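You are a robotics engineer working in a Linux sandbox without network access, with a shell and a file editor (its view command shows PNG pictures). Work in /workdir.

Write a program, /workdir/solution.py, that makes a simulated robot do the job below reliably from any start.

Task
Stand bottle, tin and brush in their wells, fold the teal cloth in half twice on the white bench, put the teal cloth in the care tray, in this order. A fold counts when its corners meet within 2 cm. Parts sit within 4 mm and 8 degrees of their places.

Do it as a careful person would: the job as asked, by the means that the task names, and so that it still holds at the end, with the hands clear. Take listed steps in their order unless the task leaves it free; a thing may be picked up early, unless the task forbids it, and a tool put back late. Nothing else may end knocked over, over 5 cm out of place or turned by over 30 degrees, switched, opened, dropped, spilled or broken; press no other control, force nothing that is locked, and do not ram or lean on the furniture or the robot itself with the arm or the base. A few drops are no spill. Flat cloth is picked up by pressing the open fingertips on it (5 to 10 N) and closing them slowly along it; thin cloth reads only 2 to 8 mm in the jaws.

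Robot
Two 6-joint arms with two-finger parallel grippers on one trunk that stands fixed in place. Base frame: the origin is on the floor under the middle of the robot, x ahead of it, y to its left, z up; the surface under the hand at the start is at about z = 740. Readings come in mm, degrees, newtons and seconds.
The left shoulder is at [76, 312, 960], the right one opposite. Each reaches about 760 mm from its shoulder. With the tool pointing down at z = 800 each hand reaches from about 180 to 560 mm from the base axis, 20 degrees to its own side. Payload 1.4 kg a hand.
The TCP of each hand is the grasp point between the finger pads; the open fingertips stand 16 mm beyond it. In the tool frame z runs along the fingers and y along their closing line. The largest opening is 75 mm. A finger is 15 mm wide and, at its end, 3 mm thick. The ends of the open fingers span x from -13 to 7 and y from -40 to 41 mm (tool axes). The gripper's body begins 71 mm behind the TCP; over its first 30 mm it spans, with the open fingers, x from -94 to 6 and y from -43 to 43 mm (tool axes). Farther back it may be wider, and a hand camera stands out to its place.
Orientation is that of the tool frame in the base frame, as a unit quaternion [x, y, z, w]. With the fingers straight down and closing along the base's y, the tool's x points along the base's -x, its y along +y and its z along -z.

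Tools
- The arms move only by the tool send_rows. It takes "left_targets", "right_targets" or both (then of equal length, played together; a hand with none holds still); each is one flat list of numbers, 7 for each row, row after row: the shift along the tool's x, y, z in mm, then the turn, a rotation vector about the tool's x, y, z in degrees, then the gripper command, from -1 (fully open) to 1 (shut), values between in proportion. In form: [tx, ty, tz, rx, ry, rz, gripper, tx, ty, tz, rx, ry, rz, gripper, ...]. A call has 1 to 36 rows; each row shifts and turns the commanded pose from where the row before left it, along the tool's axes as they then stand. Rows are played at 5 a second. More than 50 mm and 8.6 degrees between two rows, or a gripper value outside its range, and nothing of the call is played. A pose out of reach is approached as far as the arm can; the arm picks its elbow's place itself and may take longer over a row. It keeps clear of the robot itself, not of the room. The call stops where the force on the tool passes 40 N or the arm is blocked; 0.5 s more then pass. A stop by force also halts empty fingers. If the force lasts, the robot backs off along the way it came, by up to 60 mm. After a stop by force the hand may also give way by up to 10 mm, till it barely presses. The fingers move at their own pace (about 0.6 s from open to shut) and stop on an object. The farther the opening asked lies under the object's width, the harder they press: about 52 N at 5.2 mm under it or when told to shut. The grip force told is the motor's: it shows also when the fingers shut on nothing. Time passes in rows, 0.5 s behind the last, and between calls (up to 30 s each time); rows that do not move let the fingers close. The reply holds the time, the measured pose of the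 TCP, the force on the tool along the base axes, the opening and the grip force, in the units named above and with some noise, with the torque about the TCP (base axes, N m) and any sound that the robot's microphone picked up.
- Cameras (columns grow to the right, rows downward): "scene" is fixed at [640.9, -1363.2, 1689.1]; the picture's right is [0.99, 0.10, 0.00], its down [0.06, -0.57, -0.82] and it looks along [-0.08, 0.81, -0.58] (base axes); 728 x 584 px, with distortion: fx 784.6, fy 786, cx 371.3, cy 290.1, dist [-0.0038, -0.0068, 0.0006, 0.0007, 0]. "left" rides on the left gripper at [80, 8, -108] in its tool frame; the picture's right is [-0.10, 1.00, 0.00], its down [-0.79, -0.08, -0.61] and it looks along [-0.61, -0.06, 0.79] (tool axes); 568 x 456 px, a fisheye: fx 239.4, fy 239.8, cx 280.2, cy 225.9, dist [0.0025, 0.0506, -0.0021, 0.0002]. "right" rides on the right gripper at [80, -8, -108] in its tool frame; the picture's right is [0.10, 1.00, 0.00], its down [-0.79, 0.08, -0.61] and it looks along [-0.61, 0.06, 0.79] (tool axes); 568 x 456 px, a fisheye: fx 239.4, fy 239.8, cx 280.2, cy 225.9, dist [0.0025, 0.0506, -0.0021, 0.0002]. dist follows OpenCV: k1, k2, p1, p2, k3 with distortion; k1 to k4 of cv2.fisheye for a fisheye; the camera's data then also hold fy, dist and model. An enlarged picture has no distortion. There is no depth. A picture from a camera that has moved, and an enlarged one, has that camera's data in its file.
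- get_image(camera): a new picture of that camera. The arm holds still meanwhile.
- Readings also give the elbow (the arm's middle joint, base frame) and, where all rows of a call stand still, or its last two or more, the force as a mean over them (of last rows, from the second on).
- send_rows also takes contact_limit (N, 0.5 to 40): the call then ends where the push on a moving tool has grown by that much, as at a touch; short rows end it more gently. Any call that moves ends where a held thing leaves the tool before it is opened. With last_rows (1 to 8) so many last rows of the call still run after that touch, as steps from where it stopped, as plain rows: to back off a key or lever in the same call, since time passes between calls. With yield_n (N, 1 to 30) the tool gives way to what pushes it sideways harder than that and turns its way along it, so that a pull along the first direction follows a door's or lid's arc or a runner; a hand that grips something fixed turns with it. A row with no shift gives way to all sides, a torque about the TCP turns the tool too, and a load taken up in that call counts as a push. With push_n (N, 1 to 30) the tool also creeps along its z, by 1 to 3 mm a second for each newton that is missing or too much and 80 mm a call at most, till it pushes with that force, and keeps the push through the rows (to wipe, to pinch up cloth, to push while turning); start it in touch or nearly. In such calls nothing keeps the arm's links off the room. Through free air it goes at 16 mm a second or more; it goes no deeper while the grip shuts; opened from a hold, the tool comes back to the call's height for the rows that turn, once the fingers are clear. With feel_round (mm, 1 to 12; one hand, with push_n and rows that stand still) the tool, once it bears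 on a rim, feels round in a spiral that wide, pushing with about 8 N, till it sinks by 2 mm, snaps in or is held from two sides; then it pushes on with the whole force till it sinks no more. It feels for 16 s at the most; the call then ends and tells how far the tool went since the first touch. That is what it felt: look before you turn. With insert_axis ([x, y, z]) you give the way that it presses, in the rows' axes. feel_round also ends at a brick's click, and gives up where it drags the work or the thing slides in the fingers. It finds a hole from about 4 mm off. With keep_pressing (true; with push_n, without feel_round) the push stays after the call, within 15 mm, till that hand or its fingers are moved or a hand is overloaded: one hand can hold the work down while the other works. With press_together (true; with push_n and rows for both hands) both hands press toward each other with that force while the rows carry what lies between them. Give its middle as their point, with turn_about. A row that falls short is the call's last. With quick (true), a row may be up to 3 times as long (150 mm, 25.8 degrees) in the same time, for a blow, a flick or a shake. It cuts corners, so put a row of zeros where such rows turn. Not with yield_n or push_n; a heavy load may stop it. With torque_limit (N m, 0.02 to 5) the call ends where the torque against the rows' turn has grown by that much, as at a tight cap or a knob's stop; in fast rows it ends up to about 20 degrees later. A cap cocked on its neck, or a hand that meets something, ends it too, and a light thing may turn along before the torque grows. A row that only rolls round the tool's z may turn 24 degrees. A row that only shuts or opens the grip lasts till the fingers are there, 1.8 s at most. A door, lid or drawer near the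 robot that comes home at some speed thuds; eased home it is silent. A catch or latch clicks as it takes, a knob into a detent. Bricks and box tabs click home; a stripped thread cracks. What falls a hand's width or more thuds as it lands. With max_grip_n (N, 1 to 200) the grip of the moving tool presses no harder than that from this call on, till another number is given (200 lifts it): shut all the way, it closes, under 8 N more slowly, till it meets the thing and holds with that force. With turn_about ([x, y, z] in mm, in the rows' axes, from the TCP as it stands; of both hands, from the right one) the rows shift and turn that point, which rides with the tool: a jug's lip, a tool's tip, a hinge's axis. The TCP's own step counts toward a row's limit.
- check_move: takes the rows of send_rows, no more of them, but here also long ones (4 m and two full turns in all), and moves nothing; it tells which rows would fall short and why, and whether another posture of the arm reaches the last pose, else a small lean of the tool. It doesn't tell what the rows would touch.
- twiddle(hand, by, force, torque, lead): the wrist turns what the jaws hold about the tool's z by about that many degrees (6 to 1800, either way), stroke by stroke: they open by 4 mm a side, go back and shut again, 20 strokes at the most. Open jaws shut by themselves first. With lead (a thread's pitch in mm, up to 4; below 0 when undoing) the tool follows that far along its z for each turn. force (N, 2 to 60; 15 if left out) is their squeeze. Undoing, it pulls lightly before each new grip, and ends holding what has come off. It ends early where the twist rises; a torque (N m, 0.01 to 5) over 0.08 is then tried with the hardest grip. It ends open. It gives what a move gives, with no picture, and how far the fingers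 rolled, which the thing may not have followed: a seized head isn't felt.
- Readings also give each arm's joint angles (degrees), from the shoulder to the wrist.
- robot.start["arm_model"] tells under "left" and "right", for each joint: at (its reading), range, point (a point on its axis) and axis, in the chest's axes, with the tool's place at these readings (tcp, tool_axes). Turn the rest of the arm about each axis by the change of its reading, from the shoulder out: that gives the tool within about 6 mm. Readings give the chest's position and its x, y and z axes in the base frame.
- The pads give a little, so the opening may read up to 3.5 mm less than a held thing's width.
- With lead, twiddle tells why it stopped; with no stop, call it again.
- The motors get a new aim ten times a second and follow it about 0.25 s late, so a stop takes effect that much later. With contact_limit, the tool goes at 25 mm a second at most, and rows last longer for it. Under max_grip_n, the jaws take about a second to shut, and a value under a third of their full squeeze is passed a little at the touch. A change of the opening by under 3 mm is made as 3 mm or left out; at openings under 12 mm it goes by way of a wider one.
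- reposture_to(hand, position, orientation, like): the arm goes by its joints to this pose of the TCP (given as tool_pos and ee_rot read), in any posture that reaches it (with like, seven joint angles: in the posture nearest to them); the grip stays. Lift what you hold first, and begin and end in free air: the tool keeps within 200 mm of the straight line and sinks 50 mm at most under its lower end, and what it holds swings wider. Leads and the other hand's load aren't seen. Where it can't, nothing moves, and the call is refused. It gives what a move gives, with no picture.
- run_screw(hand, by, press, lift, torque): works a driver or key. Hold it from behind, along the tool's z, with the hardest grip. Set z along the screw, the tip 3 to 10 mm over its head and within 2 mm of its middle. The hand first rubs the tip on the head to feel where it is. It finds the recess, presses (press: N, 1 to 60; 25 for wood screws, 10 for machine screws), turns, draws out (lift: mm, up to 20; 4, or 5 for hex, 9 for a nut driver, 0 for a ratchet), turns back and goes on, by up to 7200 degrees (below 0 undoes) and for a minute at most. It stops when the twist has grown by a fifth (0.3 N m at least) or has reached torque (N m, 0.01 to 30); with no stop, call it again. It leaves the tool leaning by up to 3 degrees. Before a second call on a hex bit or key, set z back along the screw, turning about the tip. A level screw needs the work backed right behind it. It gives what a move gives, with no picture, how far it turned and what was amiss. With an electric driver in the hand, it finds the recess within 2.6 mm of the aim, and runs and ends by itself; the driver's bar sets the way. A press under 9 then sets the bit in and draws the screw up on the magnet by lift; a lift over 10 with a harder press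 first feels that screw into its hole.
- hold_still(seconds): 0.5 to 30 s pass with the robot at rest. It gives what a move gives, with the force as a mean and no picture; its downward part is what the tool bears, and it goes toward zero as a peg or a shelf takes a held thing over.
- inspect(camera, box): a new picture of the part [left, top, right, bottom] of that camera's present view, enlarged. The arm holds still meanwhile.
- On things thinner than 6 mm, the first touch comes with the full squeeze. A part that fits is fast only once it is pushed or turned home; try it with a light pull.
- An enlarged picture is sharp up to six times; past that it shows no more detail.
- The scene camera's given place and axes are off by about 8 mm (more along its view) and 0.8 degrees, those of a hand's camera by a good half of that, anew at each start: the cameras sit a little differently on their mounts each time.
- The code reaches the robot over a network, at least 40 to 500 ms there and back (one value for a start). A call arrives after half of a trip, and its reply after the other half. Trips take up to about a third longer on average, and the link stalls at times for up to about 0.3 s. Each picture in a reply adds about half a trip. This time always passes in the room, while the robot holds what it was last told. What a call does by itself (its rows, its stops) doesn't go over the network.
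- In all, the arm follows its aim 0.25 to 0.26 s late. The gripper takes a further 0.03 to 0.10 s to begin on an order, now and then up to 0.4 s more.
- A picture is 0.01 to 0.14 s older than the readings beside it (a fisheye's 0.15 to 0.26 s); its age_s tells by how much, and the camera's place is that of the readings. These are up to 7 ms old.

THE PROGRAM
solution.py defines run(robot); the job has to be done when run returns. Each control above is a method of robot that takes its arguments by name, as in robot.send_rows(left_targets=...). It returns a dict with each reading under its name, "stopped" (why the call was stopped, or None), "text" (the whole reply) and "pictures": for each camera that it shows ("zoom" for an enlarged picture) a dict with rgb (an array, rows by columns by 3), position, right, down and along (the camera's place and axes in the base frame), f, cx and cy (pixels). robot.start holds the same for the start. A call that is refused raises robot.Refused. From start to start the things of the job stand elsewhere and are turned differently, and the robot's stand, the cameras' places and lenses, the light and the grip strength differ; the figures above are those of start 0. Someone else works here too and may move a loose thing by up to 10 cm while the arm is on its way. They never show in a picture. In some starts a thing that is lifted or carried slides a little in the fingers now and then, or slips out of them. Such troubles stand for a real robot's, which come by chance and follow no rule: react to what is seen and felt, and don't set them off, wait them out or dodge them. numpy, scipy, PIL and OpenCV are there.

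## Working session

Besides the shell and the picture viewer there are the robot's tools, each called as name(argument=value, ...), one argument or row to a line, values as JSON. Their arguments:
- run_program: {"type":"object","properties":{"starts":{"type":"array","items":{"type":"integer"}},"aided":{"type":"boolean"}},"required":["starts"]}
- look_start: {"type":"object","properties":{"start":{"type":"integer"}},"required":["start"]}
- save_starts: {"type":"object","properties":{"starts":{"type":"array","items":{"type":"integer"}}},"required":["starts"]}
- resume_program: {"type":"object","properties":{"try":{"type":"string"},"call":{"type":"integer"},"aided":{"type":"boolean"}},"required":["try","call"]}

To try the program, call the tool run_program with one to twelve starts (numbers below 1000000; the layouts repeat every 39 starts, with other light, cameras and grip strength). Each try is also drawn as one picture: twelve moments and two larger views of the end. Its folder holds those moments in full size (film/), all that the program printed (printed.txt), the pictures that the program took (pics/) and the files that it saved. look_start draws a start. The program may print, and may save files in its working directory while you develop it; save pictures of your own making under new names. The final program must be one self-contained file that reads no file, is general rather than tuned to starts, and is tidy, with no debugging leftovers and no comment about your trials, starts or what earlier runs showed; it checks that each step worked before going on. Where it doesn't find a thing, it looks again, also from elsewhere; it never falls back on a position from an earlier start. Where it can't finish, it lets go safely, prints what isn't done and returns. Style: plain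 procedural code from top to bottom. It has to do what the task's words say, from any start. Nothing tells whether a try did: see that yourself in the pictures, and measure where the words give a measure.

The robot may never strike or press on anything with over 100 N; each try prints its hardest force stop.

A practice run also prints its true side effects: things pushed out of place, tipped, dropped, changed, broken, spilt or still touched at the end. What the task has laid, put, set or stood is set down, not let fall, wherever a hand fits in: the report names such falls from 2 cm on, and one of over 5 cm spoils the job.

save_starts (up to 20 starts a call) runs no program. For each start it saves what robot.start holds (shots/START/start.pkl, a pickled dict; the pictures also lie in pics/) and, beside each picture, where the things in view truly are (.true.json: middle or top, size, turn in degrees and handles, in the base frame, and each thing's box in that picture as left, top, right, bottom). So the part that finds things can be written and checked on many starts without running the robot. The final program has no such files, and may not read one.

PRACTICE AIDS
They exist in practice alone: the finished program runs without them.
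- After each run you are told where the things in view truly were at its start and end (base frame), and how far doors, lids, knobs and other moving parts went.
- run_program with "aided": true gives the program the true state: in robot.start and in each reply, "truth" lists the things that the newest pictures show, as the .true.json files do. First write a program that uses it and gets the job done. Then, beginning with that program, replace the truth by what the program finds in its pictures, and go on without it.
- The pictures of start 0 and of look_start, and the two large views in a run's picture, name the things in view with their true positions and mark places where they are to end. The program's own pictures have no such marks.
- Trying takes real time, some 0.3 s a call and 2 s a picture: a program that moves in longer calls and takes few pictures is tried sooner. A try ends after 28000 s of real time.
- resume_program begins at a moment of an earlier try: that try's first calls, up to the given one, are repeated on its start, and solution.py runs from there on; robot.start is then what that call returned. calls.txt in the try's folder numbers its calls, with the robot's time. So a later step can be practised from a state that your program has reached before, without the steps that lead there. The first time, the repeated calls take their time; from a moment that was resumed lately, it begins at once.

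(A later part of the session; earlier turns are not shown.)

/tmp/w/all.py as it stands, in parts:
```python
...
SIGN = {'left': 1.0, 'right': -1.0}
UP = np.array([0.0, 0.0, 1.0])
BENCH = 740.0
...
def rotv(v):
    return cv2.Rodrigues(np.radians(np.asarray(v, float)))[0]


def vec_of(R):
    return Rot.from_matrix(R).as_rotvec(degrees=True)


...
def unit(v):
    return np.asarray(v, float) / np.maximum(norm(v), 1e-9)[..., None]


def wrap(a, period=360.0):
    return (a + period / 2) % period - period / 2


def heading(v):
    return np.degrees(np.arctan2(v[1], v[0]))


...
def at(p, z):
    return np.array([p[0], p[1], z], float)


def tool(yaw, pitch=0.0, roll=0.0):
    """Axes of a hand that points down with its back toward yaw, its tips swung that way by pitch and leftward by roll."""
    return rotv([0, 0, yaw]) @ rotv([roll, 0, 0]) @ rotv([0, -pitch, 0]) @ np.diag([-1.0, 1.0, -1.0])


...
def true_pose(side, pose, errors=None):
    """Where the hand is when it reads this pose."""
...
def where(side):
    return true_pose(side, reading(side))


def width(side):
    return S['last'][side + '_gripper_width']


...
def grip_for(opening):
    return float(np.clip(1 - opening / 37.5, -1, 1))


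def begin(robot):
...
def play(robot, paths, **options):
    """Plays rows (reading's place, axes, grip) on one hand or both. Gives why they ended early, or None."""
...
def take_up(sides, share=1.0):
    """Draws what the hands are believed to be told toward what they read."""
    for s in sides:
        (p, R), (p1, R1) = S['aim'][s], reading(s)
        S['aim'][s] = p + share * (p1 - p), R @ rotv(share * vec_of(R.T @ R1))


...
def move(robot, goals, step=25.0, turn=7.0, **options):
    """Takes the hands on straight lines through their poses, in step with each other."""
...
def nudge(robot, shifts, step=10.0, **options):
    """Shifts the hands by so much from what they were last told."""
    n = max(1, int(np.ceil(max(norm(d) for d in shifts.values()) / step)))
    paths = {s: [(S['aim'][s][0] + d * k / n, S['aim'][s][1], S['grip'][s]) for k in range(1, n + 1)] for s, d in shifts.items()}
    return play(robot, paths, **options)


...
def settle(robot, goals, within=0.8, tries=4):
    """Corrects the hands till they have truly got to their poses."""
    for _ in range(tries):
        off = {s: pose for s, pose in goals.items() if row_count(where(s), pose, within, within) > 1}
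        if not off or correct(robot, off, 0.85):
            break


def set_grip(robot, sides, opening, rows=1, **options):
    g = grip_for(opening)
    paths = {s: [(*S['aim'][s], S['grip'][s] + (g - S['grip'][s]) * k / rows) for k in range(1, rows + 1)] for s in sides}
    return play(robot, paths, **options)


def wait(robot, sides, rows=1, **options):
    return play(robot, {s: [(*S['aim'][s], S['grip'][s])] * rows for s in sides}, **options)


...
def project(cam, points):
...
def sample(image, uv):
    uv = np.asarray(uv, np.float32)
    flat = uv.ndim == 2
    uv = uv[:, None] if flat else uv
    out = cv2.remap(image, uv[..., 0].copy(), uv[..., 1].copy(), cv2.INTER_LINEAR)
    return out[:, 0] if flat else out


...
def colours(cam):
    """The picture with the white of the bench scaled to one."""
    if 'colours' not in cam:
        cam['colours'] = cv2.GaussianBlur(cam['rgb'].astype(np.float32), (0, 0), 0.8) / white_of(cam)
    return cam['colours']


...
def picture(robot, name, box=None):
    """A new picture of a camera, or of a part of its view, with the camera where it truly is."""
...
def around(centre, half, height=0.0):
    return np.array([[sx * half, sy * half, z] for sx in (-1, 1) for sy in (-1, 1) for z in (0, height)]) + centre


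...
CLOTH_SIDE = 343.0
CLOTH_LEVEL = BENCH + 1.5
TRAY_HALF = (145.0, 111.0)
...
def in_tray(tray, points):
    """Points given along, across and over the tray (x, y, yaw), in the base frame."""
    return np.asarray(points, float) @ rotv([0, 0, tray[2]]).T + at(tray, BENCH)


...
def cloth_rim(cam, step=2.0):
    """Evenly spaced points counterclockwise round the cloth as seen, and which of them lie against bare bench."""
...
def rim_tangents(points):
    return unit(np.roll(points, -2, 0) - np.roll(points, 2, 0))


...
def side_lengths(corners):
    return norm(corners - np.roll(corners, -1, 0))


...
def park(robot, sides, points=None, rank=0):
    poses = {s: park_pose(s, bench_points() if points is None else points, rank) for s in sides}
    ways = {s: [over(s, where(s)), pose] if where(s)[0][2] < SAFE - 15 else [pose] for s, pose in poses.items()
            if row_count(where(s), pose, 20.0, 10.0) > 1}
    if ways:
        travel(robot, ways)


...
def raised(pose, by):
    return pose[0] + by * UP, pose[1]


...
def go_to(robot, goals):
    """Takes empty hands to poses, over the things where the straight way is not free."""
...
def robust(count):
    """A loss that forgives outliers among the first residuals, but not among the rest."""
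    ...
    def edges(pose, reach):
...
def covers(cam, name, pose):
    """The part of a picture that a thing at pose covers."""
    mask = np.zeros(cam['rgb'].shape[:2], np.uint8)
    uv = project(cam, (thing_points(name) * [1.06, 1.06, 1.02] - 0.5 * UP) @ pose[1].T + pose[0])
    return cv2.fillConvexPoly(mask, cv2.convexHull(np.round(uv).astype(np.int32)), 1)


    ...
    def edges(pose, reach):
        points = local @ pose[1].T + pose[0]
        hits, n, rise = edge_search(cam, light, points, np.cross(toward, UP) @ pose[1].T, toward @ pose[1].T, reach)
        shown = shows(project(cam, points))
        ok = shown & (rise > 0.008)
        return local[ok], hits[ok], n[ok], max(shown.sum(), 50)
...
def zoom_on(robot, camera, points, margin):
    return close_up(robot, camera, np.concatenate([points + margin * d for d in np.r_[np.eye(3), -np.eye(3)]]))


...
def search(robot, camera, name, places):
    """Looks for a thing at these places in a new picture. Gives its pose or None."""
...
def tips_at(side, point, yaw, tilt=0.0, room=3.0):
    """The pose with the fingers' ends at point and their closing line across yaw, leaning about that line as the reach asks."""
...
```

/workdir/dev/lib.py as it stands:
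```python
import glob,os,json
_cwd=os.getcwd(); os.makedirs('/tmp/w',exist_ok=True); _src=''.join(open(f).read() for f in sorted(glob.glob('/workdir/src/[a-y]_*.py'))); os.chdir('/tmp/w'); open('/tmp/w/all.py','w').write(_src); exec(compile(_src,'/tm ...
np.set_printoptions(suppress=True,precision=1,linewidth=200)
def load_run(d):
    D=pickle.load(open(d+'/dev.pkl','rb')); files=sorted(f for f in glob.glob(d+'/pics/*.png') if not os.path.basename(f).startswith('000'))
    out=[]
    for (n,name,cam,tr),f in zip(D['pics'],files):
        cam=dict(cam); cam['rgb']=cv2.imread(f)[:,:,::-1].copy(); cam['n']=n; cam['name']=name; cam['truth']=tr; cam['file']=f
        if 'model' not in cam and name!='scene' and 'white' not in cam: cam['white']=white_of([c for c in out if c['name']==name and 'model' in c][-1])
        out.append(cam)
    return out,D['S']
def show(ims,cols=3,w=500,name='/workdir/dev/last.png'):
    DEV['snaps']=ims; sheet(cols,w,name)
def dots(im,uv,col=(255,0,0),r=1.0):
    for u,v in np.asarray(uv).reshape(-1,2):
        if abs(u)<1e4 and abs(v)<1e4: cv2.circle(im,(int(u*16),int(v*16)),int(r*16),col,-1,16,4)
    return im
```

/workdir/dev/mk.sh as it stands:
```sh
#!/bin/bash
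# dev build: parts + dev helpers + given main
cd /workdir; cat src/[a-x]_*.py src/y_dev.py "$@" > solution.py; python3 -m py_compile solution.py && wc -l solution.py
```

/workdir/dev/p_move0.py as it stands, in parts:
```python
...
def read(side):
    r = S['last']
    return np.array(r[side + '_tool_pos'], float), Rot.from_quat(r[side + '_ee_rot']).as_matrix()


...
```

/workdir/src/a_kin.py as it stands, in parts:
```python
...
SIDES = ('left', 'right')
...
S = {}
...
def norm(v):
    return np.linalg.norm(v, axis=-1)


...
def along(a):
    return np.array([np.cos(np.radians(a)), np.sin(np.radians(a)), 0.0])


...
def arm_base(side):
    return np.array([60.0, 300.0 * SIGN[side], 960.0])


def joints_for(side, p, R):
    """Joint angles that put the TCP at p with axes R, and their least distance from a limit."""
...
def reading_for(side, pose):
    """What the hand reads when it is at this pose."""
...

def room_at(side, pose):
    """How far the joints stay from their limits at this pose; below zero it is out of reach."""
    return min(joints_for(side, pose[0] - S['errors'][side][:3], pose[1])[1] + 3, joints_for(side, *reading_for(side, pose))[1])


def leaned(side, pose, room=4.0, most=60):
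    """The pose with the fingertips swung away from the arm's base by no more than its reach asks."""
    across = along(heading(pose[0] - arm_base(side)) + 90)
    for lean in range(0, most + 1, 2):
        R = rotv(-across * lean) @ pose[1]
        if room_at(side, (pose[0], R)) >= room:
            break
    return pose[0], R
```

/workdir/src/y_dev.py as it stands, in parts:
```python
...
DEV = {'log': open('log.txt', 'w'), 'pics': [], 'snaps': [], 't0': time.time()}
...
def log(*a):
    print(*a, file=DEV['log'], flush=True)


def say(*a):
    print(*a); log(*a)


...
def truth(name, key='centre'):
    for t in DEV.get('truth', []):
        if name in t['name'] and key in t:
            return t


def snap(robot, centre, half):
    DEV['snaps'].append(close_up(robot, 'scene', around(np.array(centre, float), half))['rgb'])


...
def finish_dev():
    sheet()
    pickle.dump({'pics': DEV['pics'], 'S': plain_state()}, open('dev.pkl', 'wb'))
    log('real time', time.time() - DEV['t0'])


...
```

View /workdir/runs/015_start255/sheet.png

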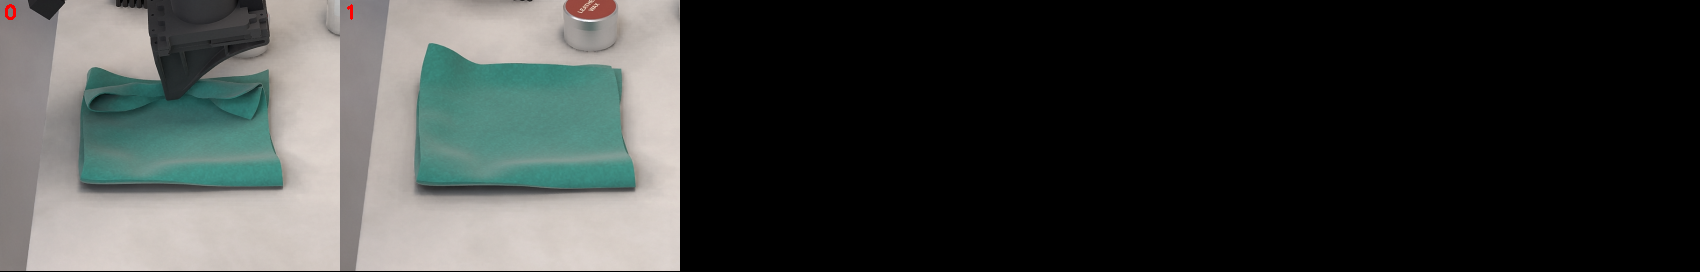

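```bash
cd /workdir && ls runs/015_start255/pics/*.png | tail -12; grep -v "^  #.*n[0-9]* p\[" runs/015_start255/log.txt | tail -32 | cut -c1-220
```

```text
runs/015_start255/pics/035_right.png
runs/015_start255/pics/038_right.png
runs/015_start255/pics/042_right.png
runs/015_start255/pics/045_scene.png
runs/015_start255/pics/048_left.png
runs/015_start255/pics/049_right.png
runs/015_start255/pics/064_scene.png
runs/015_start255/pics/073_right.png
runs/015_start255/pics/076_right.png
runs/015_start255/pics/087_right.png
runs/015_start255/pics/089_zoom.png
runs/015_start255/pics/100_zoom.png
  #36 picture right 
  learn right before [ 0.8 -1.7 -1.6] [-0.1  0.1 -0.2] after [-0.  -0.9 -1. ] [ 0.   0.1 -0.1] tips 9 [18.2 -2.8 -0.9 -1.2  0.1  0.4  2.3 -1.7 -1.   0.4 -0.9  0.7  4.1 -0.  -0.1  0. ]
  #38 picture scene 
start CLOTH [[332, 151, 741], [370, -189, 741], [710, -158, 741], [673, 183, 741]] top 742.0 open 1.0 d03 342 d12 342 d01 343 d23 343 d02 489 d13 480
  #40 picture left 
edge seen [-0.3 -0.   0.5]
  #41 picture right 
edge seen [-2.2 -0.2  0.5]
pressed [(array([ 0.6,  0.5, -1.7]), array([-0.1,  0.3, -0. ])), (array([ 3. ,  0.2, -1.2]), array([ 0.1,  0.2, -0.1]))]
widths [3.4, 2.5] bite {'left': np.float64(36.40049673479352), 'right': np.float64(40.57753538878367)}
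w1 [2.8, 2.5]
  #54 picture scene 
dragged CLOTH [[261, 174, 862], [261, -161, 862], [505, -174, 741], [505, 169, 741]] top 878.0 open 0.8 d03 273 d12 273 d01 336 d23 344 d02 443 d13 429
X 507.79009204512465 yc 4.599616445536924
  #61 picture right 
fold1 CLOTH [[507, 166, 751], [503, -170, 753], [508, -174, 741], [497, 169, 741]] top 759.0 open 0.53 d03 14 d12 14 d01 337 d23 344 d02 341 d13 340
rel [39.5  7.2 -1.3] [35.7 -5.8  1.6]
PAR {'path': 'low'}
  #63 picture right 
edge seen [-0.   1.6  0. ]
pressed [(array([ 0.7,  0.8, -1.8]), array([-0.1, -0.1, -0. ]))]
widths [4.7] bite {'left': np.float64(36.40049673479352), 'right': np.float64(36.040903790604546)}
w2 4.6
  #72 picture right 
dragged2 CLOTH [[508, 159, 751], [485, -142, 822], [473, -151, 800], [498, 162, 741]] top 834.0 open 0.44 d03 14 d12 27 d01 312 d23 321 d02 317 d13 317
  #74 picture scene zoom
down2 CLOTH [[508, 161, 750], [486, 87, 777], [490, 85, 748], [498, 164, 741]] top 777.0 open 0.27 d03 14 d12 29 d01 83 d23 81 d02 79 d13 87
     TEXT ['right hand out of reach, approached as far as the arm can: row 5 (row 5: the arm is stretched; short by 8.0 mm and 0.0 degrees)']
  #82 picture scene zoom
fold2 CLOTH [[513, 165, 742], [504, 168, 743], [506, 157, 747], [501, 167, 741]] top 779.0 open 0.26 d03 12 d12 12 d01 10 d23 13 d02 12 d13 4
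rel2 [ 82.2  45.6 -12.5] [84.1 34.5 -8.5]
real time 363.4216425418854
```

```bash
cd /workdir && python3 - <<'E'
import re
s=open('src/a_kin.py').read()
old=s[s.index('def room_at(side, pose):'):s.index('def leaned(')]
new='''# Outermost points of fingers, gripper body and camera in the tool frame.
HULL = np.array([[x, y, z] for x, half, z in ((6, 41, 16), (-9, 41, 16), (7, 64, -52), (-62, 64, -52), (-94, 44, -62),
                                              (72, 26, -104), (95, 26, -124)) for y in (-half, half)], float)


def off_body(side, pose):
    """How far a hand that reads this pose keeps off the robot's stand and the arm's base, beyond what the robot allows."""
    points = HULL @ pose[1].T + pose[0]
    d = points[:, ::2] - [150.0, 850.0]
    return min((norm(np.maximum(d, 0)) + np.minimum(d.max(1), 0)).min(), norm((points - arm_base(side))[:, :2]).min() - 55) - 16


def room_at(side, pose):
    """How far the joints stay from their limits, and the hand from the robot, at this pose; below zero it is out of reach."""
    told = reading_for(side, pose)
    return min(joints_for(side, pose[0] - S['errors'][side][:3], pose[1])[1] + 3, joints_for(side, *told)[1], 3 + off_body(side, told))


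'''
s=s.replace(old,new)
open('src/a_kin.py','w').write(s)
E
cat > dev/a22.py <<'E'
exec(open('/workdir/dev/lib.py').read())
S['errors']={s:np.zeros(16) for s in SIDES}
for s,yaw in (('right',0),('right',180),('right',90),('right',-90)):
    print(s,yaw)
    ys=range(-400,301,50)
    print('     '+''.join(f'{y:5d}' for y in ys))
    for x in range(180,680,40):
        row=''
        for y in ys:
            p=tips_at(s,np.array([x,y,741.5]),yaw)
            row+='    .' if p is None else f'{round(np.degrees(np.arcsin(p[1][:,2]@along(yaw)))):5d}'
        print(f'{x:4d} '+row)
L=pickle.load(open('dev/layouts.pkl','rb'))
print(type(L), L[0] if isinstance(L,list) else list(L.items())[0])
E
python3 dev/a22.py
```

```text
right 0
      -400 -350 -300 -250 -200 -150 -100  -50    0   50  100  150  200  250  300
 180   -12  -20  -20  -20  -12  -10   -8   -6   -4   -4   -4   -4   -4    .    .
 220    -4   -4   -4   -4   -4   -4   -4   -4   -4   -4   -4   -4    .    .    .
 260     0    0    0    0    0    0    0    0    0    0    0    0    .    .    .
 300     0    0    0    0    0    0    0    0    0    0    0    4    .    .    .
 340     0    0    0    0    0    0    0    0    0    0    0   12   32    .    .
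 380     0    0    0    0    0    0    0    0    0    0    6   20   40    .    .
 420     0    0    0    0    0    0    0    0    0    4   14   28   48    .    .
 460     0    0    0    0    0    0    0    0    4   12   24   36    .    .    .
 500     0    0    0    0    0    0    0    6   12   20   32   46    .    .    .
 540     2    0    0    0    2    6   10   14   22   30   40    .    .    .    .
 580    12   10   10   10   12   14   18   24   30   38   50    .    .    .    .
 620    20   20   18   20   20   24   28   32   38   48    .    .    .    .    .
 660    30   28   28   28   30   32   36   42   48    .    .    .    .    .    .
right 180
      -400 -350 -300 -250 -200 -150 -100  -50    0   50  100  150  200  250  300
 180     .    .    .    .    .    .    .    .    .    .    .    .    .    .    .
 220     .    .    .    .    .    .    .    .    .    .    .    .    .    .    .
 260     .    .    .    .    .    .    .    .    .    0    0    0    0    .    .
 300     .    .    .    .    .    .    .    .  -28  -16   -6    0   -6    .    .
 340     .    .    .    .    .    .    .    .    .    .  -28  -14  -16    .    .
 380     .    .    .    .    .    .    .    .    .    .    .    .  -24    .    .
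 420     .    .    .    .    .    .    .    .    .    .    .    .    .    .    .
 460     .    .    .    .    .    .    .    .    .    .    .    .    .    .    .
 500     .    .    .    .    .    .    .    .    .    .    .    .    .    .    .
 540     .    .    .    .    .    .    .    .    .    .    .    .    .    .    .
 580     .    .    .    .    .    .    .    .    .    .    .    .    .    .    .
 620     .    .    .    .    .    .    .    .    .    .    .    .    .    .    .
 660     .    .    .    .    .    .    .    .    .    .    .    .    .    .    .
right 90
      -400 -350 -300 -250 -200 -150 -100  -50    0   50  100  150  200  250  300
 180     .    .    .    .    .    .    .    .    .    .    .    .    .    .    .
 220     .    .    .    .    .    .    .    .    .    .    .    .    .    .    .
 260     0    0    0    0    0    0    0    0    0    0    0    2   14   24   36
 300     0    0    0    0    0    0    0    0    0    0    0    6   18   28   40
 340     0    0    0    0    0    0    0    0    0    0    0   12   22   34   46
 380     0    0    0    0    0    0    0    0    0    0    6   18   28   40    .
 420     0    0    0    0    0    0    0    0    0    4   14   24   36   48    .
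 460     0    0    0    0    0    0    0    0    0   12   24   34   44    .    .
 500     0    0    0    0    0    0    0    0   12   24   34   44    .    .    .
 540     0    0    0    0    0    0    6   18   28   38   48    .    .    .    .
 580     0    0    0    0   12   22   30   40   48    .    .    .    .    .    .
 620     .    .    .    .    .    .    .    .    .    .    .    .    .    .    .
 660     .    .    .    .    .    .    .    .    .    .    .    .    .    .    .
right -90
      -400 -350 -300 -250 -200 -150 -100  -50    0   50  100  150  200  250  300
 180     .    .    .    .    .    .    .    .    .    .    .    .    .    .    .
 220     .    .    .    .    .    .    .    .    .    .    .    .    .    .    .
 260     0    0    0    0    0   -8  -30    .    .    .    .    .    .    .    .
 300     0    0    0    0    0    0  -20    .    .    .    .    .    .    .    .
 340     0    0    0    0    0    0  -12    .    .    .    .    .    .    .    .
 380     0    0    0    0    0    0   -6  -30    .    .    .    .    .    .    .
 420     0    0    0    0    0    0    0  -18    .    .    .    .    .    .    .
 460     0    0    0    0    0    0    0  -10    .    .    .    .    .    .    .
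 500     0    0    0    0    0    0    0   -4  -30    .    .    .    .    .    .
 540     0    0    0    0    0    0    0    0  -16    .    .    .    .    .    .
 580    12    0    0    0    0   -4  -14  -24  -34    .    .    .    .    .    .
 620     .    .    .    .    .    .    .    .    .    .    .    .    .    .    .
 660     .    .    .    .    .    .    .    .    .    .    .    .    .    .    .
<class 'dict'> (0, {'polish bottle': {'name': 'polish bottle', 'centre': [370.0, 341.0, 797.0], 'size': [40.0, 40.0, 114.0], 'yaw': 27.0, 'tilt': 0, 'foot_top_z': [740.0, 854.0], 'box': [185, 198, 219, 251]}, 'wax tin': {'name': 'wax tin', 'centre': [521.0, 271.0, 756.0], 'size': [48.0, 48.0, 32.0], 'yaw': -97.0, 'tilt': 0, 'foot_top_z': [740.0, 772.0]}, 'upholstery brush': {'name': 'upholstery brush', 'centre': [617.0, 298.0, 758.0], 'size': [80.0, 31.0, 36.0], 'yaw': 25.0, 'tilt': 0, 'foot_top_z': [740.0, 776.0], 'box': [224, 290, 238, 313]}, 'teal cloth': {'name': 'teal cloth', 'centre': [520.0, -2.0, 741.0], 'corners': [[345.0, -167.0, 741.0], [687.0, -173.0, 741.0], [686.0, 170.0, 741.0], [345.0, 176.0, 741.0]], 'top_z': 742.0, 'own_corners': [[345.0, 176.0, 741.0], [345.0, -167.0, 741.0], [687.0, -173.0, 741.0], [686.0, 170.0, 741.0]], 'lies_open': 1.0, 'box': [36, 209, 167, 321]}, 'white bench_top': {'name': 'white bench', 'top': [645.0, -15.0, 740.0], 'size': [1190.0, 690.0], 'yaw': -90.0}, 'care tray_top': {'name': 'care tray', 'top': [461.0, -325.0, 744.0], 'size': [212.0, 212.0], 'yaw': -90.0}, 'care tray': {'name': 'care tray', 'centre': [495.0, -325.0, 752.0], 'size': [222.0, 290.0, 24.0], 'yaw': -90.0, 'tilt': 0, 'foot_top_z': [740.0, 764.0], 'box': [-10, 234, 86, 315]}})
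```

```bash
cd /workdir && sed -i 's/(72, 26, -104)/(72, 26, -110)/' src/a_kin.py && python3 - <<'E'
import pickle,numpy as np
L=pickle.load(open('dev/layouts.pkl','rb'))
rows=[]
for k,v in L.items():
    b=v['white bench_top']['top']; c=np.array(v['teal cloth']['own_corners'])[:,:2].astype(int); t=v['care tray']['centre']
    rows.append((b[0]-345,b[1],k,c.tolist(),t[1]+111,int(c[1:3,1].min()-t[1]-111), int(c[:2,0].min()-(b[0]-345))))
for r in sorted(rows): print(r)
E
```

```text
(150.0, -15.0, 1, [[184, 148], [207, -195], [549, -179], [526, 164]], -214.0, 19, 34)
(150.0, 85.0, 35, [[220, 277], [220, -66], [561, -74], [562, 270]], -114.0, 40, 70)
(200.0, -65.0, 12, [[282, 116], [311, -226], [652, -204], [623, 138]], -264.0, 38, 82)
(200.0, -65.0, 14, [[301, 130], [293, -213], [635, -227], [642, 116]], -264.0, 37, 93)
(200.0, -15.0, 13, [[236, 141], [281, -200], [621, -161], [575, 180]], -214.0, 14, 36)
(200.0, -15.0, 15, [[295, 153], [321, -189], [662, -171], [636, 172]], -214.0, 25, 95)
(200.0, -15.0, 16, [[222, 163], [237, -180], [579, -172], [564, 171]], -214.0, 34, 22)
(200.0, -15.0, 23, [[286, 159], [291, -184], [633, -186], [628, 157]], -214.0, 28, 86)
(200.0, -15.0, 25, [[231, 140], [260, -202], [601, -180], [572, 162]], -214.0, 12, 31)
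(200.0, -15.0, 27, [[232, 177], [293, -161], [630, -107], [569, 230]], -214.0, 53, 32)
(200.0, 35.0, 8, [[240, 200], [288, -140], [627, -98], [579, 242]], -164.0, 24, 40)
(200.0, 85.0, 4, [[239, 281], [261, -62], [602, -47], [580, 296]], -114.0, 52, 39)
(200.0, 85.0, 17, [[262, 285], [274, -59], [615, -54], [604, 290]], -114.0, 55, 62)
(200.0, 85.0, 19, [[225, 269], [246, -73], [588, -59], [567, 284]], -114.0, 41, 25)
(200.0, 85.0, 22, [[335, 307], [298, -35], [636, -79], [674, 262]], -114.0, 35, 98)
(200.0, 85.0, 34, [[255, 286], [234, -57], [574, -84], [596, 258]], -114.0, 30, 34)
(200.0, 135.0, 31, [[260, 322], [323, -16], [660, 40], [597, 378]], -64.0, 48, 60)
(250.0, -65.0, 28, [[306, 116], [330, -227], [671, -210], [647, 133]], -264.0, 37, 56)
(250.0, -15.0, 6, [[260, 161], [301, -180], [641, -145], [600, 196]], -214.0, 34, 10)
(250.0, -15.0, 37, [[361, 185], [366, -158], [708, -160], [703, 183]], -214.0, 54, 111)
(250.0, -15.0, 38, [[269, 175], [297, -167], [637, -147], [610, 195]], -214.0, 47, 19)
(250.0, 35.0, 2, [[289, 202], [325, -139], [666, -110], [630, 232]], -164.0, 25, 39)
(250.0, 35.0, 10, [[318, 223], [312, -121], [654, -133], [659, 210]], -164.0, 31, 62)
(250.0, 35.0, 29, [[249, 195], [269, -148], [610, -135], [591, 208]], -164.0, 16, -1)
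(250.0, 35.0, 30, [[337, 218], [346, -125], [688, -123], [679, 220]], -164.0, 39, 87)
(250.0, 85.0, 3, [[332, 286], [340, -57], [681, -55], [673, 288]], -114.0, 57, 82)
(250.0, 135.0, 9, [[297, 318], [297, -25], [638, -33], [639, 311]], -64.0, 31, 47)
(300.0, -65.0, 5, [[378, 130], [379, -213], [721, -219], [720, 124]], -264.0, 45, 78)
(300.0, -65.0, 36, [[360, 121], [355, -222], [697, -234], [702, 109]], -264.0, 30, 55)
(300.0, -15.0, 0, [[345, 176], [345, -167], [687, -173], [686, 170]], -214.0, 41, 45)
(300.0, -15.0, 11, [[351, 141], [422, -195], [757, -132], [687, 204]], -214.0, 19, 51)
(300.0, -15.0, 18, [[309, 149], [364, -190], [702, -142], [647, 197]], -214.0, 24, 9)
(300.0, -15.0, 21, [[321, 155], [362, -186], [702, -151], [661, 190]], -214.0, 28, 21)
(300.0, -15.0, 33, [[434, 229], [376, -110], [712, -174], [770, 164]], -214.0, 40, 76)
(300.0, 35.0, 7, [[310, 190], [355, -151], [694, -114], [650, 227]], -164.0, 13, 10)
(300.0, 35.0, 20, [[342, 208], [366, -135], [707, -117], [683, 225]], -164.0, 29, 42)
(300.0, 135.0, 24, [[353, 324], [347, -20], [688, -32], [695, 311]], -64.0, 32, 47)
(300.0, 135.0, 32, [[365, 313], [367, -31], [708, -36], [707, 308]], -64.0, 28, 65)
(350.0, 35.0, 26, [[391, 210], [422, -132], [763, -108], [732, 234]], -164.0, 32, 41)
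```

```bash
cd /workdir && for f in runs/014_*/log.txt runs/015_*/log.txt; do echo $f $(grep -E "^PAR" $f); grep -E "^pressed|^widths|^w2|dragged2 CLOTH" $f | tail -n +3 | cut -c1-200 | sed 's/np.float64//g; s/array//g' | head -4; done 2>&1 | cut -c1-170 | head -90; ls runs | grep 020; tail -3 runs/020_start2/calls.txt
```

```text
runs/014_start0/log.txt
pressed [(([-0.7,  1.1, -2.2]), ([ 0.,  0., -0.]))]
widths [6.5] bite {'left': (36.35368418052984), 'right': (37.305899121641104)}
w2 6.5
dragged2 CLOTH [[520, 127, 752], [494, -166, 866], [484, -174, 847], [511, 131, 741]] top 886.0 open 0.42 d03 15 d12 23 d01 316 d23 325 d02 319 d13 324
runs/014_start117/log.txt
pressed [(([-1. ,  0.2, -1. ]), ([-0. ,  0.3,  0.3]))]
widths [8.0] bite {'left': (31.53561767039362), 'right': (37.47513192719296)}
w2 8.0
dragged2 CLOTH [[519, 123, 743], [498, -155, 866], [511, -158, 856], [517, 132, 741]] top 875.0 open 0.42 d03 9 d12 17 d01 306 d23 313 d02 304 d13 315
runs/014_start156/log.txt
pressed [(([ 0.4,  1.3, -1.7]), ([0. , 0.1, 0.2]))]
widths [3.8] bite {'left': (38.052834316428644), 'right': (32.76172599786567)}
w2 3.8
dragged2 CLOTH [[503, 141, 753], [499, -135, 844], [504, -162, 830], [515, 146, 741]] top 867.0 open 0.45 d03 17 d12 31 d01 292 d23 321 d02 314 d13 300
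runs/014_start195/log.txt
pressed [(([ 0.9,  0.8, -0.9]), ([-0.1, -0.2, -0. ]))]
widths [6.7] bite {'left': (32.33014811854444), 'right': (43.352581093972816)}
w2 6.7
dragged2 CLOTH [[522, 134, 747], [496, -155, 852], [503, -159, 848], [514, 139, 741]] top 872.0 open 0.43 d03 11 d12 9 d01 310 d23 318 d02 312 d13 316
runs/014_start39/log.txt
pressed [(([-0.2,  1.3, -0.8]), ([-0.1,  0.4,  0. ]))]
widths [2.8] bite {'left': (31.933804273965308), 'right': (33.98901564689698)}
w2 2.8
pressed [(([-1.2,  0.8, -0.4]), ([0.1, 0.4, 0. ]))]
runs/014_start78/log.txt
pressed [(([ 0.8,  0.3, -2.1]), ([-0.1,  0.1,  0. ]))]
widths [6.4] bite {'left': (37.3495759552096), 'right': (35.31439243180019)}
w2 6.4
dragged2 CLOTH [[526, 140, 752], [505, -130, 878], [510, -153, 840], [518, 143, 741]] top 878.0 open 0.43 d03 14 d12 45 d01 300 d23 313 d02 307 d13 307
runs/015_start138/log.txt PAR {'across': 88, 'w': 42, 'sweep': 'twice'}
pressed [(([ 0.9,  0.9, -1.1]), ([-0.1, -0.1,  0.1]))]
widths [3.8] bite {'left': (35.002203476737904), 'right': (34.33740217144411)}
w2 3.5
dragged2 CLOTH [[491, 161, 750], [461, -125, 867], [467, -135, 847], [492, 166, 741]] top 871.0 open 0.42 d03 10 d12 23 d01 311 d23 321 d02 313 d13 320
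runs/015_start177/log.txt PAR {'crease': True}
pressed [(([-0.3,  0.6, -1.3]), ([ 0. ,  0.3, -0.1]))]
widths [4.3] bite {'left': (35.95552473480991), 'right': (34.89221940589119)}
w2 4.1
dragged2 CLOTH [[503, 162, 753], [496, -116, 857], [509, -125, 849], [512, 166, 741]] top 881.0 open 0.44 d03 16 d12 18 d01 298 d23 311 d02 304 d13 306
runs/015_start21/log.txt PAR {}
pressed [(([ 0.7,  0.3, -1.9]), ([-0.1, -0. ,  0.1]))]
widths [4.7] bite {'left': (34.717665437028934), 'right': (35.219627201895364)}
w2 4.7
dragged2 CLOTH [[487, 159, 750], [468, -109, 884], [466, -136, 849], [480, 162, 741]] top 884.0 open 0.42 d03 12 d12 44 d01 301 d23 318 d02 313 d13 308
runs/015_start216/log.txt PAR {'across': 92, 'w': 36, 'sweep': 'diag'}
pressed [(([ 0.4,  0.2, -1.7]), ([-0.2,  0.2,  0. ]))]
widths [3.2] bite {'left': (36.175009205714574), 'right': (28.01823217769229)}
w2 3.2
dragged2 CLOTH [[501, 138, 749], [467, -145, 863], [432, -148, 814], [496, 141, 741]] top 886.0 open 0.4 d03 10 d12 60 d01 308 d23 305 d02 302 d13 313
runs/015_start255/log.txt PAR {'path': 'low'}
pressed [(([ 0.7,  0.8, -1.8]), ([-0.1, -0.1, -0. ]))]
widths [4.7] bite {'left': (36.40049673479352), 'right': (36.040903790604546)}
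w2 4.6
dragged2 CLOTH [[508, 159, 751], [485, -142, 822], [473, -151, 800], [498, 162, 741]] top 834.0 open 0.44 d03 14 d12 27 d01 312 d23 321 d02 317 d13 317
runs/015_start294/log.txt PAR {'across': 92, 'w': 40, 'path': 'low', 'sweep': 'diag'}
pressed [(([ 1.6,  0.2, -1.4]), ([0. , 0.1, 0.1]))]
widths [2.5] bite {'left': (36.22936677549784), 'right': (32.19418130176483)}
w2 2.5
dragged2 CLOTH [[495, 162, 750], [462, -154, 797], [465, -155, 792], [486, 165, 741]] top 831.0 open 0.45 d03 13 d12 6 d01 323 d23 326 d02 323 d13 326
runs/015_start333/log.txt PAR {'across': 90, 'w': 42, 'hend': 30}
pressed [(([-1.3, -0.4, -1. ]), ([0. , 0.2, 0. ]))]
widths [9.2] bite {'left': (34.41956778332348), 'right': (32.7054818043283)}
w2 8.2
dragged2 CLOTH [[483, 161, 749], [451, -120, 882], [481, -178, 741], [474, 164, 741]] top 882.0 open 0.48 d03 12 d12 155 d01 314 d23 343 d02 340 d13 319
runs/015_start372/log.txt PAR {'across': 100, 'w': 36, 'crease': True}
pressed [(([-1.1,  0.9, -1.6]), ([ 0. ,  0.3, -0.1]))]
widths [2.2] bite {'left': (35.10976482257287), 'right': (30.766001828064816)}
w2 2.2
dragged2 CLOTH [[481, 150, 749], [402, -142, 837], [390, -140, 815], [475, 153, 741]] top 873.0 open 0.4 d03 10 d12 25 d01 317 d23 315 d02 312 d13 321
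runs/015_start60/log.txt PAR {'across': 96, 'w': 42}
pressed [(([-0. , -0.1, -1.1]), ([-0.1,  0.4,  0.1]))]
widths [4.5] bite {'left': (35.964744378906765), 'right': (33.58084904309053)}
w2 4.2
dragged2 CLOTH [[516, 157, 751], [493, -132, 867], [487, -139, 845], [511, 162, 741]] top 880.0 open 0.42 d03 12 d12 24 d01 314 d23 321 d02 313 d13 322
runs/015_start99/log.txt PAR {'across': 88, 'w': 42, 'sweep': 'diag'}
pressed [(([-0.2, -0.2, -1.7]), ([0.2, 0.4, 0. ]))]
widths [4.6] bite {'left': (34.23510304911697), 'right': (33.108792410570885)}
w2 4.6
dragged2 CLOTH [[511, 158, 749], [490, -128, 868], [482, -137, 846], [504, 163, 741]] top 879.0 open 0.42 d03 12 d12 25 d01 311 d23 319 d02 312 d13 319
020_start1
020_start2
020_start20
020_start28
020_start36
020_start4
020_start5
020_start7
234 240.6 s send_rows
235 240.7 s inspect
236 240.9 s inspect
```

```bash
cd /workdir && cat > src/f_cloth.py <<'E'


# ---------------------------------------------------------------- measuring the cloth

def outline_in(cam):
    """The points of the cloth's outline that lie against bare bench, and their inward normals."""
    rim, ok = cloth_rim(cam)
    if len(rim) and 'hand' not in cam:
        for name, pose in S['things'].items():
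            ok &= sample(cv2.dilate(covers(cam, name, pose), np.ones((15, 15))), project(cam, rim)) == 0
    return rim[ok], np.cross(UP, rim_tangents(rim))[ok]


def edge_line(outline, guess, inward, half, depth=40.0):
    """The straight edge across from guess, as a point on it and its inward normal; None where it doesn't show."""
    points, normals = outline
    side = np.cross(inward, UP)
    a, d = (points - guess) @ side, (points - guess) @ inward
    near = (np.abs(a) < half) & (np.abs(d) < depth) & (normals @ inward > 0.85)
    if near.sum() < max(4, half / 5):
        return None
    fit = least_squares(lambda x: np.r_[x[0] + x[1] * a[near] - d[near], 25 * x[1]], [np.median(d[near]), 0.0], loss=robust(near.sum())).x
    return at(guess + fit[0] * inward, CLOTH_LEVEL), unit(inward - fit[1] * side)


def crossing(a, b):
    return at(np.linalg.solve([a[1][:2], b[1][:2]], [a[0] @ a[1], b[0] @ b[1]]), CLOTH_LEVEL)


def corner_near(outline, guess, one, other, half):
    """The corner near guess between the edges that have these inward normals, or None."""
    lines = edge_line(outline, guess + other * half, one, half), edge_line(outline, guess + one * half, other, half)
    return None if None in lines else crossing(*lines)


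def spot_cloth(robot, rank):
    """Takes the hands out of the way and looks at the cloth. Gives the enlarged picture, or None."""
    park(robot, SIDES, around(S['corners'].mean(0), 200), rank)
    rim = cloth_rim(picture(robot, 'scene'))[0]
    return zoom_on(robot, 'scene', rim, 25.0) if len(rim) > 100 else None


def measure_cloth(robot):
    """Finds the corners (near left, near right, far right, far left) of the cloth as it lies. Gives whether it did."""
    for rank in range(3):
        cam = spot_cloth(robot, rank)
        if cam is None:
            continue
        rim, outline = cloth_rim(cam)[0], outline_in(cam)
        yaw = wrap(cv2.minAreaRect(rim[:, :2].astype(np.float32))[2], 90)
        lines, unseen = [], 0
        for inward in (along(yaw + a) for a in (0, 90, 180, 270)):
            side = np.cross(inward, UP)
            guess = inward * np.percentile(rim @ inward, 3) + side * (np.min(rim @ side) + np.ptp(rim @ side) / 2)
            lines.append(edge_line(outline, guess, inward, np.ptp(rim @ side) / 2 - 15, 25.0))
            if lines[-1] is None:
                lines[-1], unseen = (guess, inward), unseen + 1
        S['corners'] = np.array([crossing(lines[k - 1], lines[k]) for k in range(4)])
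        log_cloth('measured', unseen, cam)  #DEV
        if unseen <= 1:
            return True
    return False


def cloth_axes():
    """The directions of the cloth's sides: away from the robot, and to the left."""
    c = S['corners']
    yaw = heading(c[2] + c[3] - c[0] - c[1] + np.cross(c[0] + c[3] - c[1] - c[2], UP))
    return along(yaw), along(yaw + 90)


def has_size(wide, deep, within):
    return np.abs(side_lengths(S['corners']) - CLOTH_SIDE * np.array([wide, deep, wide, deep])).max() < within


def bench_edge():
    """How far ahead the bench begins, by the scene camera's last view."""
    cam, nearest = S['scene_view'], min(S['tray'][0] - TRAY_HALF[0], S['corners'][:, 0].min())
    steps = np.arange(nearest - 130, nearest + 12, 2.0)
    grid = np.stack(np.meshgrid(steps, S['tray'][1] + np.arange(-200, 560, 20.0), [BENCH]), -1)[:, :, 0]
    rise = np.median(gaussian_filter1d(sample(colours(cam).mean(2), project(cam, grid)), 1.5, axis=1, order=1), axis=0)
    return steps[np.argmax(rise)] if rise.max() > 0.025 else nearest


# ---------------------------------------------------------------- handling the cloth

def squeeze(side):
    return S['last'][side + '_grasp_force']


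def has_cloth(side):
    return width(side) > 0.5 and squeeze(side) > 20


def fingertips(side):
    p, R = where(side)
    return p + 16 * R[:, 2]


def tips_at(point, yaw, pitch=0.0, tilt=0.0):
    """The hand's pose with the lowest corners of its fingers at point."""
    R = tool(yaw, pitch, tilt)
    return point - R @ [np.clip(2.0 * pitch, -7.0, 6.5) - 1.0, 0.0, 16.0], R


def pitch_for(side, point, yaw):
    """The least pitch with which the fingertips reach a point, else the one that comes nearest to it."""
    best = -np.inf, 0
    for pitch in sorted(range(-20, 47, 2), key=abs):
        best = max(best, (room_at(side, tips_at(point, yaw, pitch)), pitch))
        if best[0] >= 3:
            break
    return best[1]


def reach_to(side, point, yaw, tilt=0.0):
    return tips_at(point, yaw, pitch_for(side, point, yaw), tilt)


def carry(robot, tracks, step=16.0):
    """Takes the fingertips through their points, each with its yaw, the hands pitched no more than their reach asks."""
    here = {}
    for s in tracks:
        p, R = true_pose(s, S['aim'][s])
        yaw = heading(R[:, 1]) - 90
        pitch = np.degrees(np.arcsin(R[:, 2] @ along(yaw)))
        here[s] = np.r_[p - tips_at(np.zeros(3), yaw, pitch)[0], wrap(yaw), pitch]
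    rows = {s: [here[s][:4]] for s in tracks}
    for there in zip(*tracks.values()):
        there = {s: np.r_[p, yaw] for s, (p, yaw) in zip(tracks, there)}
        n = int(max(max(norm(there[s][:3] - rows[s][-1][:3]) / step, abs(there[s][3] - rows[s][-1][3]) / 4) for s in tracks)) + 1
        for s in tracks:
            rows[s] += list(np.linspace(rows[s][-1], there[s], n + 1)[1:])
    goals = {}
    for s in tracks:
        need = np.array([here[s][4]] + [pitch_for(s, row[:3], row[3]) for row in rows[s][1:]])
        ease = 3.0 * np.abs(np.subtract.outer(*[np.arange(len(need))] * 2))
        pitches = np.maximum(need - ease, 0).max(1) + np.minimum(need + ease, 0).min(1)
        goals[s] = [tips_at(row[:3], row[3], pitch) for row, pitch in zip(rows[s][1:], pitches[1:])]
    return move(robot, goals, step=45.0, turn=8.0)


def press(robot, poses, opening, push):
    """Brings the fingertips down on the cloth."""
    set_grip(robot, poses, opening)
    above = {s: raised(pose, 4) for s, pose in poses.items()}
    move(robot, above, step=15)
    settle(robot, above, 0.7, 3)
    wait(robot, poses, 7, push_n=push)


def lift_off(robot, sides, by):
    """Raises hands that have pressed on something."""
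    nudge(robot, {s: 30 * UP for s in sides}, step=8)
    take_up(sides)
    return carry(robot, {s: [(at(fingertips(s), BENCH + by), wrap(heading(where(s)[1][:, 1]) - 90))] for s in sides})


def pinch(robot, edges, opening, push, tilt):
    """Presses the fingertips down astride the cloth's edge and closes them along it, the inner one staying where it pins the layers.

    Edges gives for each hand a point of the edge, its inward normal and the hand's yaw."""
    poses = {s: reach_to(s, p + inward * (opening / 2 - 4), yaw, tilt * np.sign(along(yaw + 90) @ inward)) for s, (p, inward, yaw) in edges.items()}
    press(robot, poses, opening, push)
    log('pressed', [(np.round(where(s)[0] - poses[s][0], 1), np.round(vec_of(poses[s][1].T @ where(s)[1]), 1)) for s in edges])  #DEV
    gaps = [*np.linspace(opening, 12, int((opening - 12) / 3.3) + 1)[1:], 0.0]
    play(robot, {s: [(S['aim'][s][0] + inward * ((opening - max(gap, 3)) / 2 + 0.15 * k), S['aim'][s][1], grip_for(gap))
                     for k, gap in enumerate(gaps, 1)] for s, (_, inward, _) in edges.items()}, push_n=push)
    for _ in range(3):
        if all(squeeze(s) > 30 and width(s) < 12 for s in edges):
            break
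        set_grip(robot, edges, 0, 1, push_n=push)
    log('PINCH', [width(s) for s in edges], [round((fingertips(s) - e[0]) @ e[1], 1) for s, e in edges.items()])  #DEV


def hover(robot, edges, opening):
    """Takes the hands to a little over the edges that they are to pinch."""
    set_grip(robot, edges, 75)
    go_to(robot, {s: reach_to(s, p + inward * (opening / 2 - 4) + 45 * UP, yaw) for s, (p, inward, yaw) in edges.items()})
    wait(robot, edges)


def slide(robot, shift):
    """Presses on the cloth's leading part and slides it over the bench."""
    middle = S['corners'].mean(0)
    options = [(s, middle + unit(shift) * lead + [-back, 0, 0]) for lead in (125, 90, 50, 0) for back in (0, 25, 50) for s in SIDES]
    side, point = min(options, key=lambda o: max(10, *(abs(pitch_for(o[0], o[1] + d, 0)) for d in (0, shift))))
    pitch = max(pitch_for(side, point + d, 0) for d in (0, shift))
    pose = tips_at(point, 0, pitch)
    go_to(robot, {side: reach_to(side, point + 45 * UP, 0)})
    press(robot, {side: pose}, 50, 5)
    nudge(robot, {side: shift}, step=12, push_n=5)
    lift_off(robot, [side], 60)


def lay_ready(robot):
    """Slides the open cloth clear of the tray and the bench's edge, to where both hands reach it. Gives whether it lies open."""
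    for attempt in range(4):
        if not measure_cloth(robot) or not has_size(1, 1, 25):
            return False
        c = S['corners']
        S['bench_edge'] = bench_edge()
        S['work'] = np.array([max(475, S['bench_edge'] + 187), max(95, S['tray'][1] + TRAY_HALF[1] + 222), BENCH])
        shift = np.array([max(max(255, S['bench_edge'] + 25) - c[:2, 0].min(), 0), S['work'][1] - c[:, 1].mean(), 0])
        log('work', S['bench_edge'], S['work'], 'shift', shift)  #DEV
        if attempt == 3 or (shift[0] < 10 and abs(shift[1]) < 30):
            return True
        slide(robot, shift * [1.2, 1, 0])


def first_fold(robot):
    """Lays the near corners on the far ones with both hands."""
    opening, inset = 40.0, 10.0
    ahead, left = cloth_axes()
    yaws = {s: heading(ahead) - 90 * SIGN[s] for s in SIDES}
    corners = dict(zip(SIDES, S['corners']))
    hover(robot, {s: (corners[s] - SIGN[s] * inset * left, ahead, yaws[s]) for s in SIDES}, opening)
    for s in SIDES:
        seen = corner_near(outline_in(picture(robot, s)), corners[s], ahead, -SIGN[s] * left, 22.0)
        log('corner', s, None if seen is None else seen - corners[s])  #DEV
        if seen is None:
            return False
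        corners[s] = seen
    pinch(robot, {s: (corners[s] - SIGN[s] * inset * left, ahead, yaws[s]) for s in SIDES}, opening, 9, 1.5)
    half = norm(fingertips('left') - fingertips('right')) / 2 - 1
    lift_off(robot, SIDES, 30)
    start = (fingertips('left') + fingertips('right')) / 2
    end = S['work'] + [-250, 0, 120]
    end[0] = min(end[0], start[0] - 10) if start[0] > 235 else end[0]
    carry(robot, {s: [(p + [0, SIGN[s] * half, 0], -90 * SIGN[s]) for p in (at((start + end) / 2, BENCH + 80), end)] for s in SIDES})
    dev_grips(robot, SIDES)  #DEV
    far = {s: at(end + [255, SIGN[s] * CLOTH_SIDE / 2, 0], CLOTH_LEVEL) for s in SIDES}
    outline = outline_in(zoom_on(robot, 'scene', np.array(list(far.values())), 100.0))
    far = {s: corner_near(outline, far[s], along(180), along(-90 * SIGN[s]), 35.0) for s in SIDES}
    log_cloth('dragged', far)  #DEV
    if any(p is None for p in far.values()):
        return False

    def way(points):
        left = unit(far['left'] - far['right'])
        ahead, middle = np.cross(left, UP), at(far['left'] + far['right'], 2 * BENCH) / 2
        return {s: [(middle + (a - opening + 3) * ahead + SIGN[s] * half * left + h * UP, heading(ahead) - 90 * SIGN[s]) for a, h in points] for s in SIDES}
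    carry(robot, way([(-155, 136), (-85, 104), (-29, 52)]))
    for s in SIDES:
        seen = corner_near(outline_in(picture(robot, s)), far[s], along(180), along(-90 * SIGN[s]), 18.0)
        log('far corner', s, None if seen is None else seen - far[s])  #DEV
        far[s] = seen if seen is not None and norm(seen - far[s]) < 25 else far[s]
    log_cloth('near the end', far)  #DEV
    carry(robot, way([(-4, 16), (0, 7)]))
    log('release', [fingertips(s) for s in SIDES], [width(s) for s in SIDES])  #DEV
    set_grip(robot, SIDES, 24)
    carry(robot, way([(opening + 2, 9)]), 6.0)
    wait(robot, SIDES, 5, push_n=2)
    lift_off(robot, SIDES, 55)
    dev_grips(robot, SIDES)  #DEV
    return True


def second_fold(robot, across=80.0, opening=46.0):
    """Lays the right end of the folded cloth on its left end."""
    side = 'left'
    ahead, left = cloth_axes()
    yaw, c = heading(ahead), S['corners']
    point = c[2] - across * ahead
    hover(robot, {side: (point, left, yaw)}, opening)
    line = edge_line(outline_in(picture(robot, side)), point, left, 20.0)
    log('edge', None if line is None else line[0] - point)  #DEV
    if line is None:
        return False
    pinch(robot, {side: (line[0], left, yaw)}, opening, 10, 2.5)
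    lift_off(robot, [side], 25)
    drag = np.clip(c[3][1] - max(225, S['tray'][1] + TRAY_HALF[1] + 300), 10, 90)
    end = at(c[3] - across * ahead - drag * left, BENCH)
    carry(robot, {side: [(end - 290 * left + 45 * UP, yaw), (end - 260 * left + 70 * UP, yaw)]})
    dev_grips(robot, [side])  #DEV
    carry(robot, {side: [(end - (155 + opening - 10) * left + 80 * UP, yaw)]})
    cam = picture(robot, side)
    corner = corner_near(outline_in(cam), end + across * ahead, -ahead, -left, 30.0)
    line = edge_line(outline_in(cam), end, -left, 70.0)
    log_cloth('dragged2', corner, line, end + across * ahead)  #DEV
    if corner is not None and line is not None:
        left = -line[1]
        ahead = np.cross(left, UP)
        end, yaw = at(corner - across * ahead, BENCH), heading(ahead)
    carry(robot, {side: [(end + (a - opening + 10) * left + h * UP, yaw) for a, h in ((-85, 65), (-29, 40), (-4, 19), (0, 11))]})
    snap(robot, end - 86 * left, 130)  #DEV
    set_grip(robot, [side], 24)
    carry(robot, {side: [(end + 8 * left + 12 * UP, yaw)]}, 6.0)
    pat = end + (across - 14) * ahead - 22 * left
    carry(robot, {side: [(end + 8 * left + 60 * UP, yaw), (pat + 57 * UP, yaw), (pat + 12 * UP, yaw)]})
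    wait(robot, [side], 5, push_n=2)
    lift_off(robot, [side], 60)
    dev_grips(robot, [side])  #DEV
    return True


def stow_cloth(robot, opening=32.0):
    """Draws the folded cloth by its last crease over the tray's wall into the tray."""
    side = 'right'
    ahead, left = cloth_axes()
    yaw, c = heading(ahead), S['corners']
    point = (c[1] + c[2]) / 2
    hover(robot, {side: (point, left, yaw)}, opening)
    line = edge_line(outline_in(picture(robot, side)), point, left, 20.0)
    log('edge', None if line is None else line[0] - point)  #DEV
    if line is None:
        return False
    pinch(robot, {side: (line[0] - left, left, yaw)}, opening, 15, 5)
    lift_off(robot, [side], 20)
    goal, turn = in_tray(S['tray'], [-34, 0, 4]), S['tray'][2]
    back = along(turn + 90)
    start = fingertips(side)
    run = (start - goal) @ back - TRAY_HALF[1]
    points = [start - 0.15 * run * back, goal + (TRAY_HALF[1] + 0.4 * run) * back + 40 * UP, goal + (TRAY_HALF[1] + 10) * back + 62 * UP,
              goal + 40 * back + 65 * UP, goal - (104 - opening) * back + 50 * UP, goal - (104 - opening) * back + 12 * UP]
    carry(robot, {side: [(p, turn) for p in points]}, 14.0)
    snap(robot, goal, 140)  #DEV
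    set_grip(robot, [side], 24)
    carry(robot, {side: [(at(fingertips(side), BENCH + 90), turn)]})
    return True
E
cat >> src/y_dev.py <<'E'


def log_cloth(tag, *more):
    t = truth('cloth')
    cams = [m for m in more if isinstance(m, dict) and 'rgb' in m]
    more = [m for m in more if not (isinstance(m, dict) and 'rgb' in m)]
    if cams: DEV['snaps'].append(cams[0]['rgb'])
    if tag == 'measured': more += [S['corners'][:, :2].astype(int).tolist(), side_lengths(S['corners'])]
    log(tag, *more)
    if t:
        c = np.array(t['own_corners'], float)
        if 'T' not in DEV:
            m = S['corners'][:, :2]; a = c[:, :2] - c[:, :2].mean(0); b = m - m.mean(0)
            ang = np.degrees(np.arctan2(np.sum(a[:, 0] * b[:, 1] - a[:, 1] * b[:, 0]), np.sum(a * b)))
            DEV['T'] = (rotv([0, 0, ang]), at(c.mean(0), 0), at(m.mean(0), 0))
        R, a, b = DEV['T']; c = (c - a) @ R.T + b
        log('   TRUE', np.round(c).astype(int).tolist(), 'top', t['top_z'], 'open', t['lies_open'], 'd03 %.0f d12 %.0f d01 %.0f d23 %.0f d02 %.0f d13 %.0f' % tuple(norm(c[i] - c[j]) for i, j in ((0, 3), (1, 2), (0, 1), (2, 3), (0, 2), (1, 3))))


def dev_grips(robot, sides):
    for s in sides:
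        DEV['snaps'].append(picture(robot, s, [150, 110, 410, 320])['rgb'])
E
python3 - <<'E'
import pickle,base64,glob,numpy as np
out={}
for d in glob.glob('/workdir/runs/020_start*'):
    S=pickle.load(open(d+'/dev.pkl','rb'))['S']
    out[int(d.split('start')[1])]={k:S[k] for k in ('errors','scene_error','tray','corners','things','seated')}
    print(d,S['seated'],open(d+'/calls.txt').read().split('\n')[-2])
open('/workdir/dev/saved020.py','w').write('\n\nimport base64\nSAVED = pickle.loads(base64.b64decode(%r))\n'%base64.b64encode(pickle.dumps(out)))
E
cat > dev/m12.py <<'E'


def run(robot):
    import os, re
    try:
        begin(robot)
        S.update(SAVED[int(re.search(r'start(\d+)', os.getcwd()).group(1))])
        picture(robot, 'scene')
        say('ready', lay_ready(robot))
        say('fold1', first_fold(robot), measure_cloth(robot))
        say('fold2', second_fold(robot), measure_cloth(robot))
        say('stow', stow_cloth(robot), measure_cloth(robot))
    finally:
        finish_dev()
E
dev/mk.sh dev/saved020.py dev/m12.py
```

```text
/workdir/runs/020_start5 ['bottle', 'tin', 'brush'] 239 263.6 s inspect
/workdir/runs/020_start4 ['bottle', 'tin', 'brush'] 238 288.4 s inspect
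/workdir/runs/020_start20 ['bottle', 'tin', 'brush'] 241 255.9 s inspect
/workdir/runs/020_start7 ['bottle', 'tin', 'brush'] 257 288.8 s inspect
/workdir/runs/020_start1 ['tin', 'brush'] 348 333.1 s inspect
/workdir/runs/020_start28 ['bottle', 'tin', 'brush'] 237 312.5 s inspect
/workdir/runs/020_start2 ['bottle', 'tin', 'brush'] 236 240.9 s inspect
/workdir/runs/020_start36 ['bottle', 'tin', 'brush'] 251 375.1 s inspect
2089 solution.py
```

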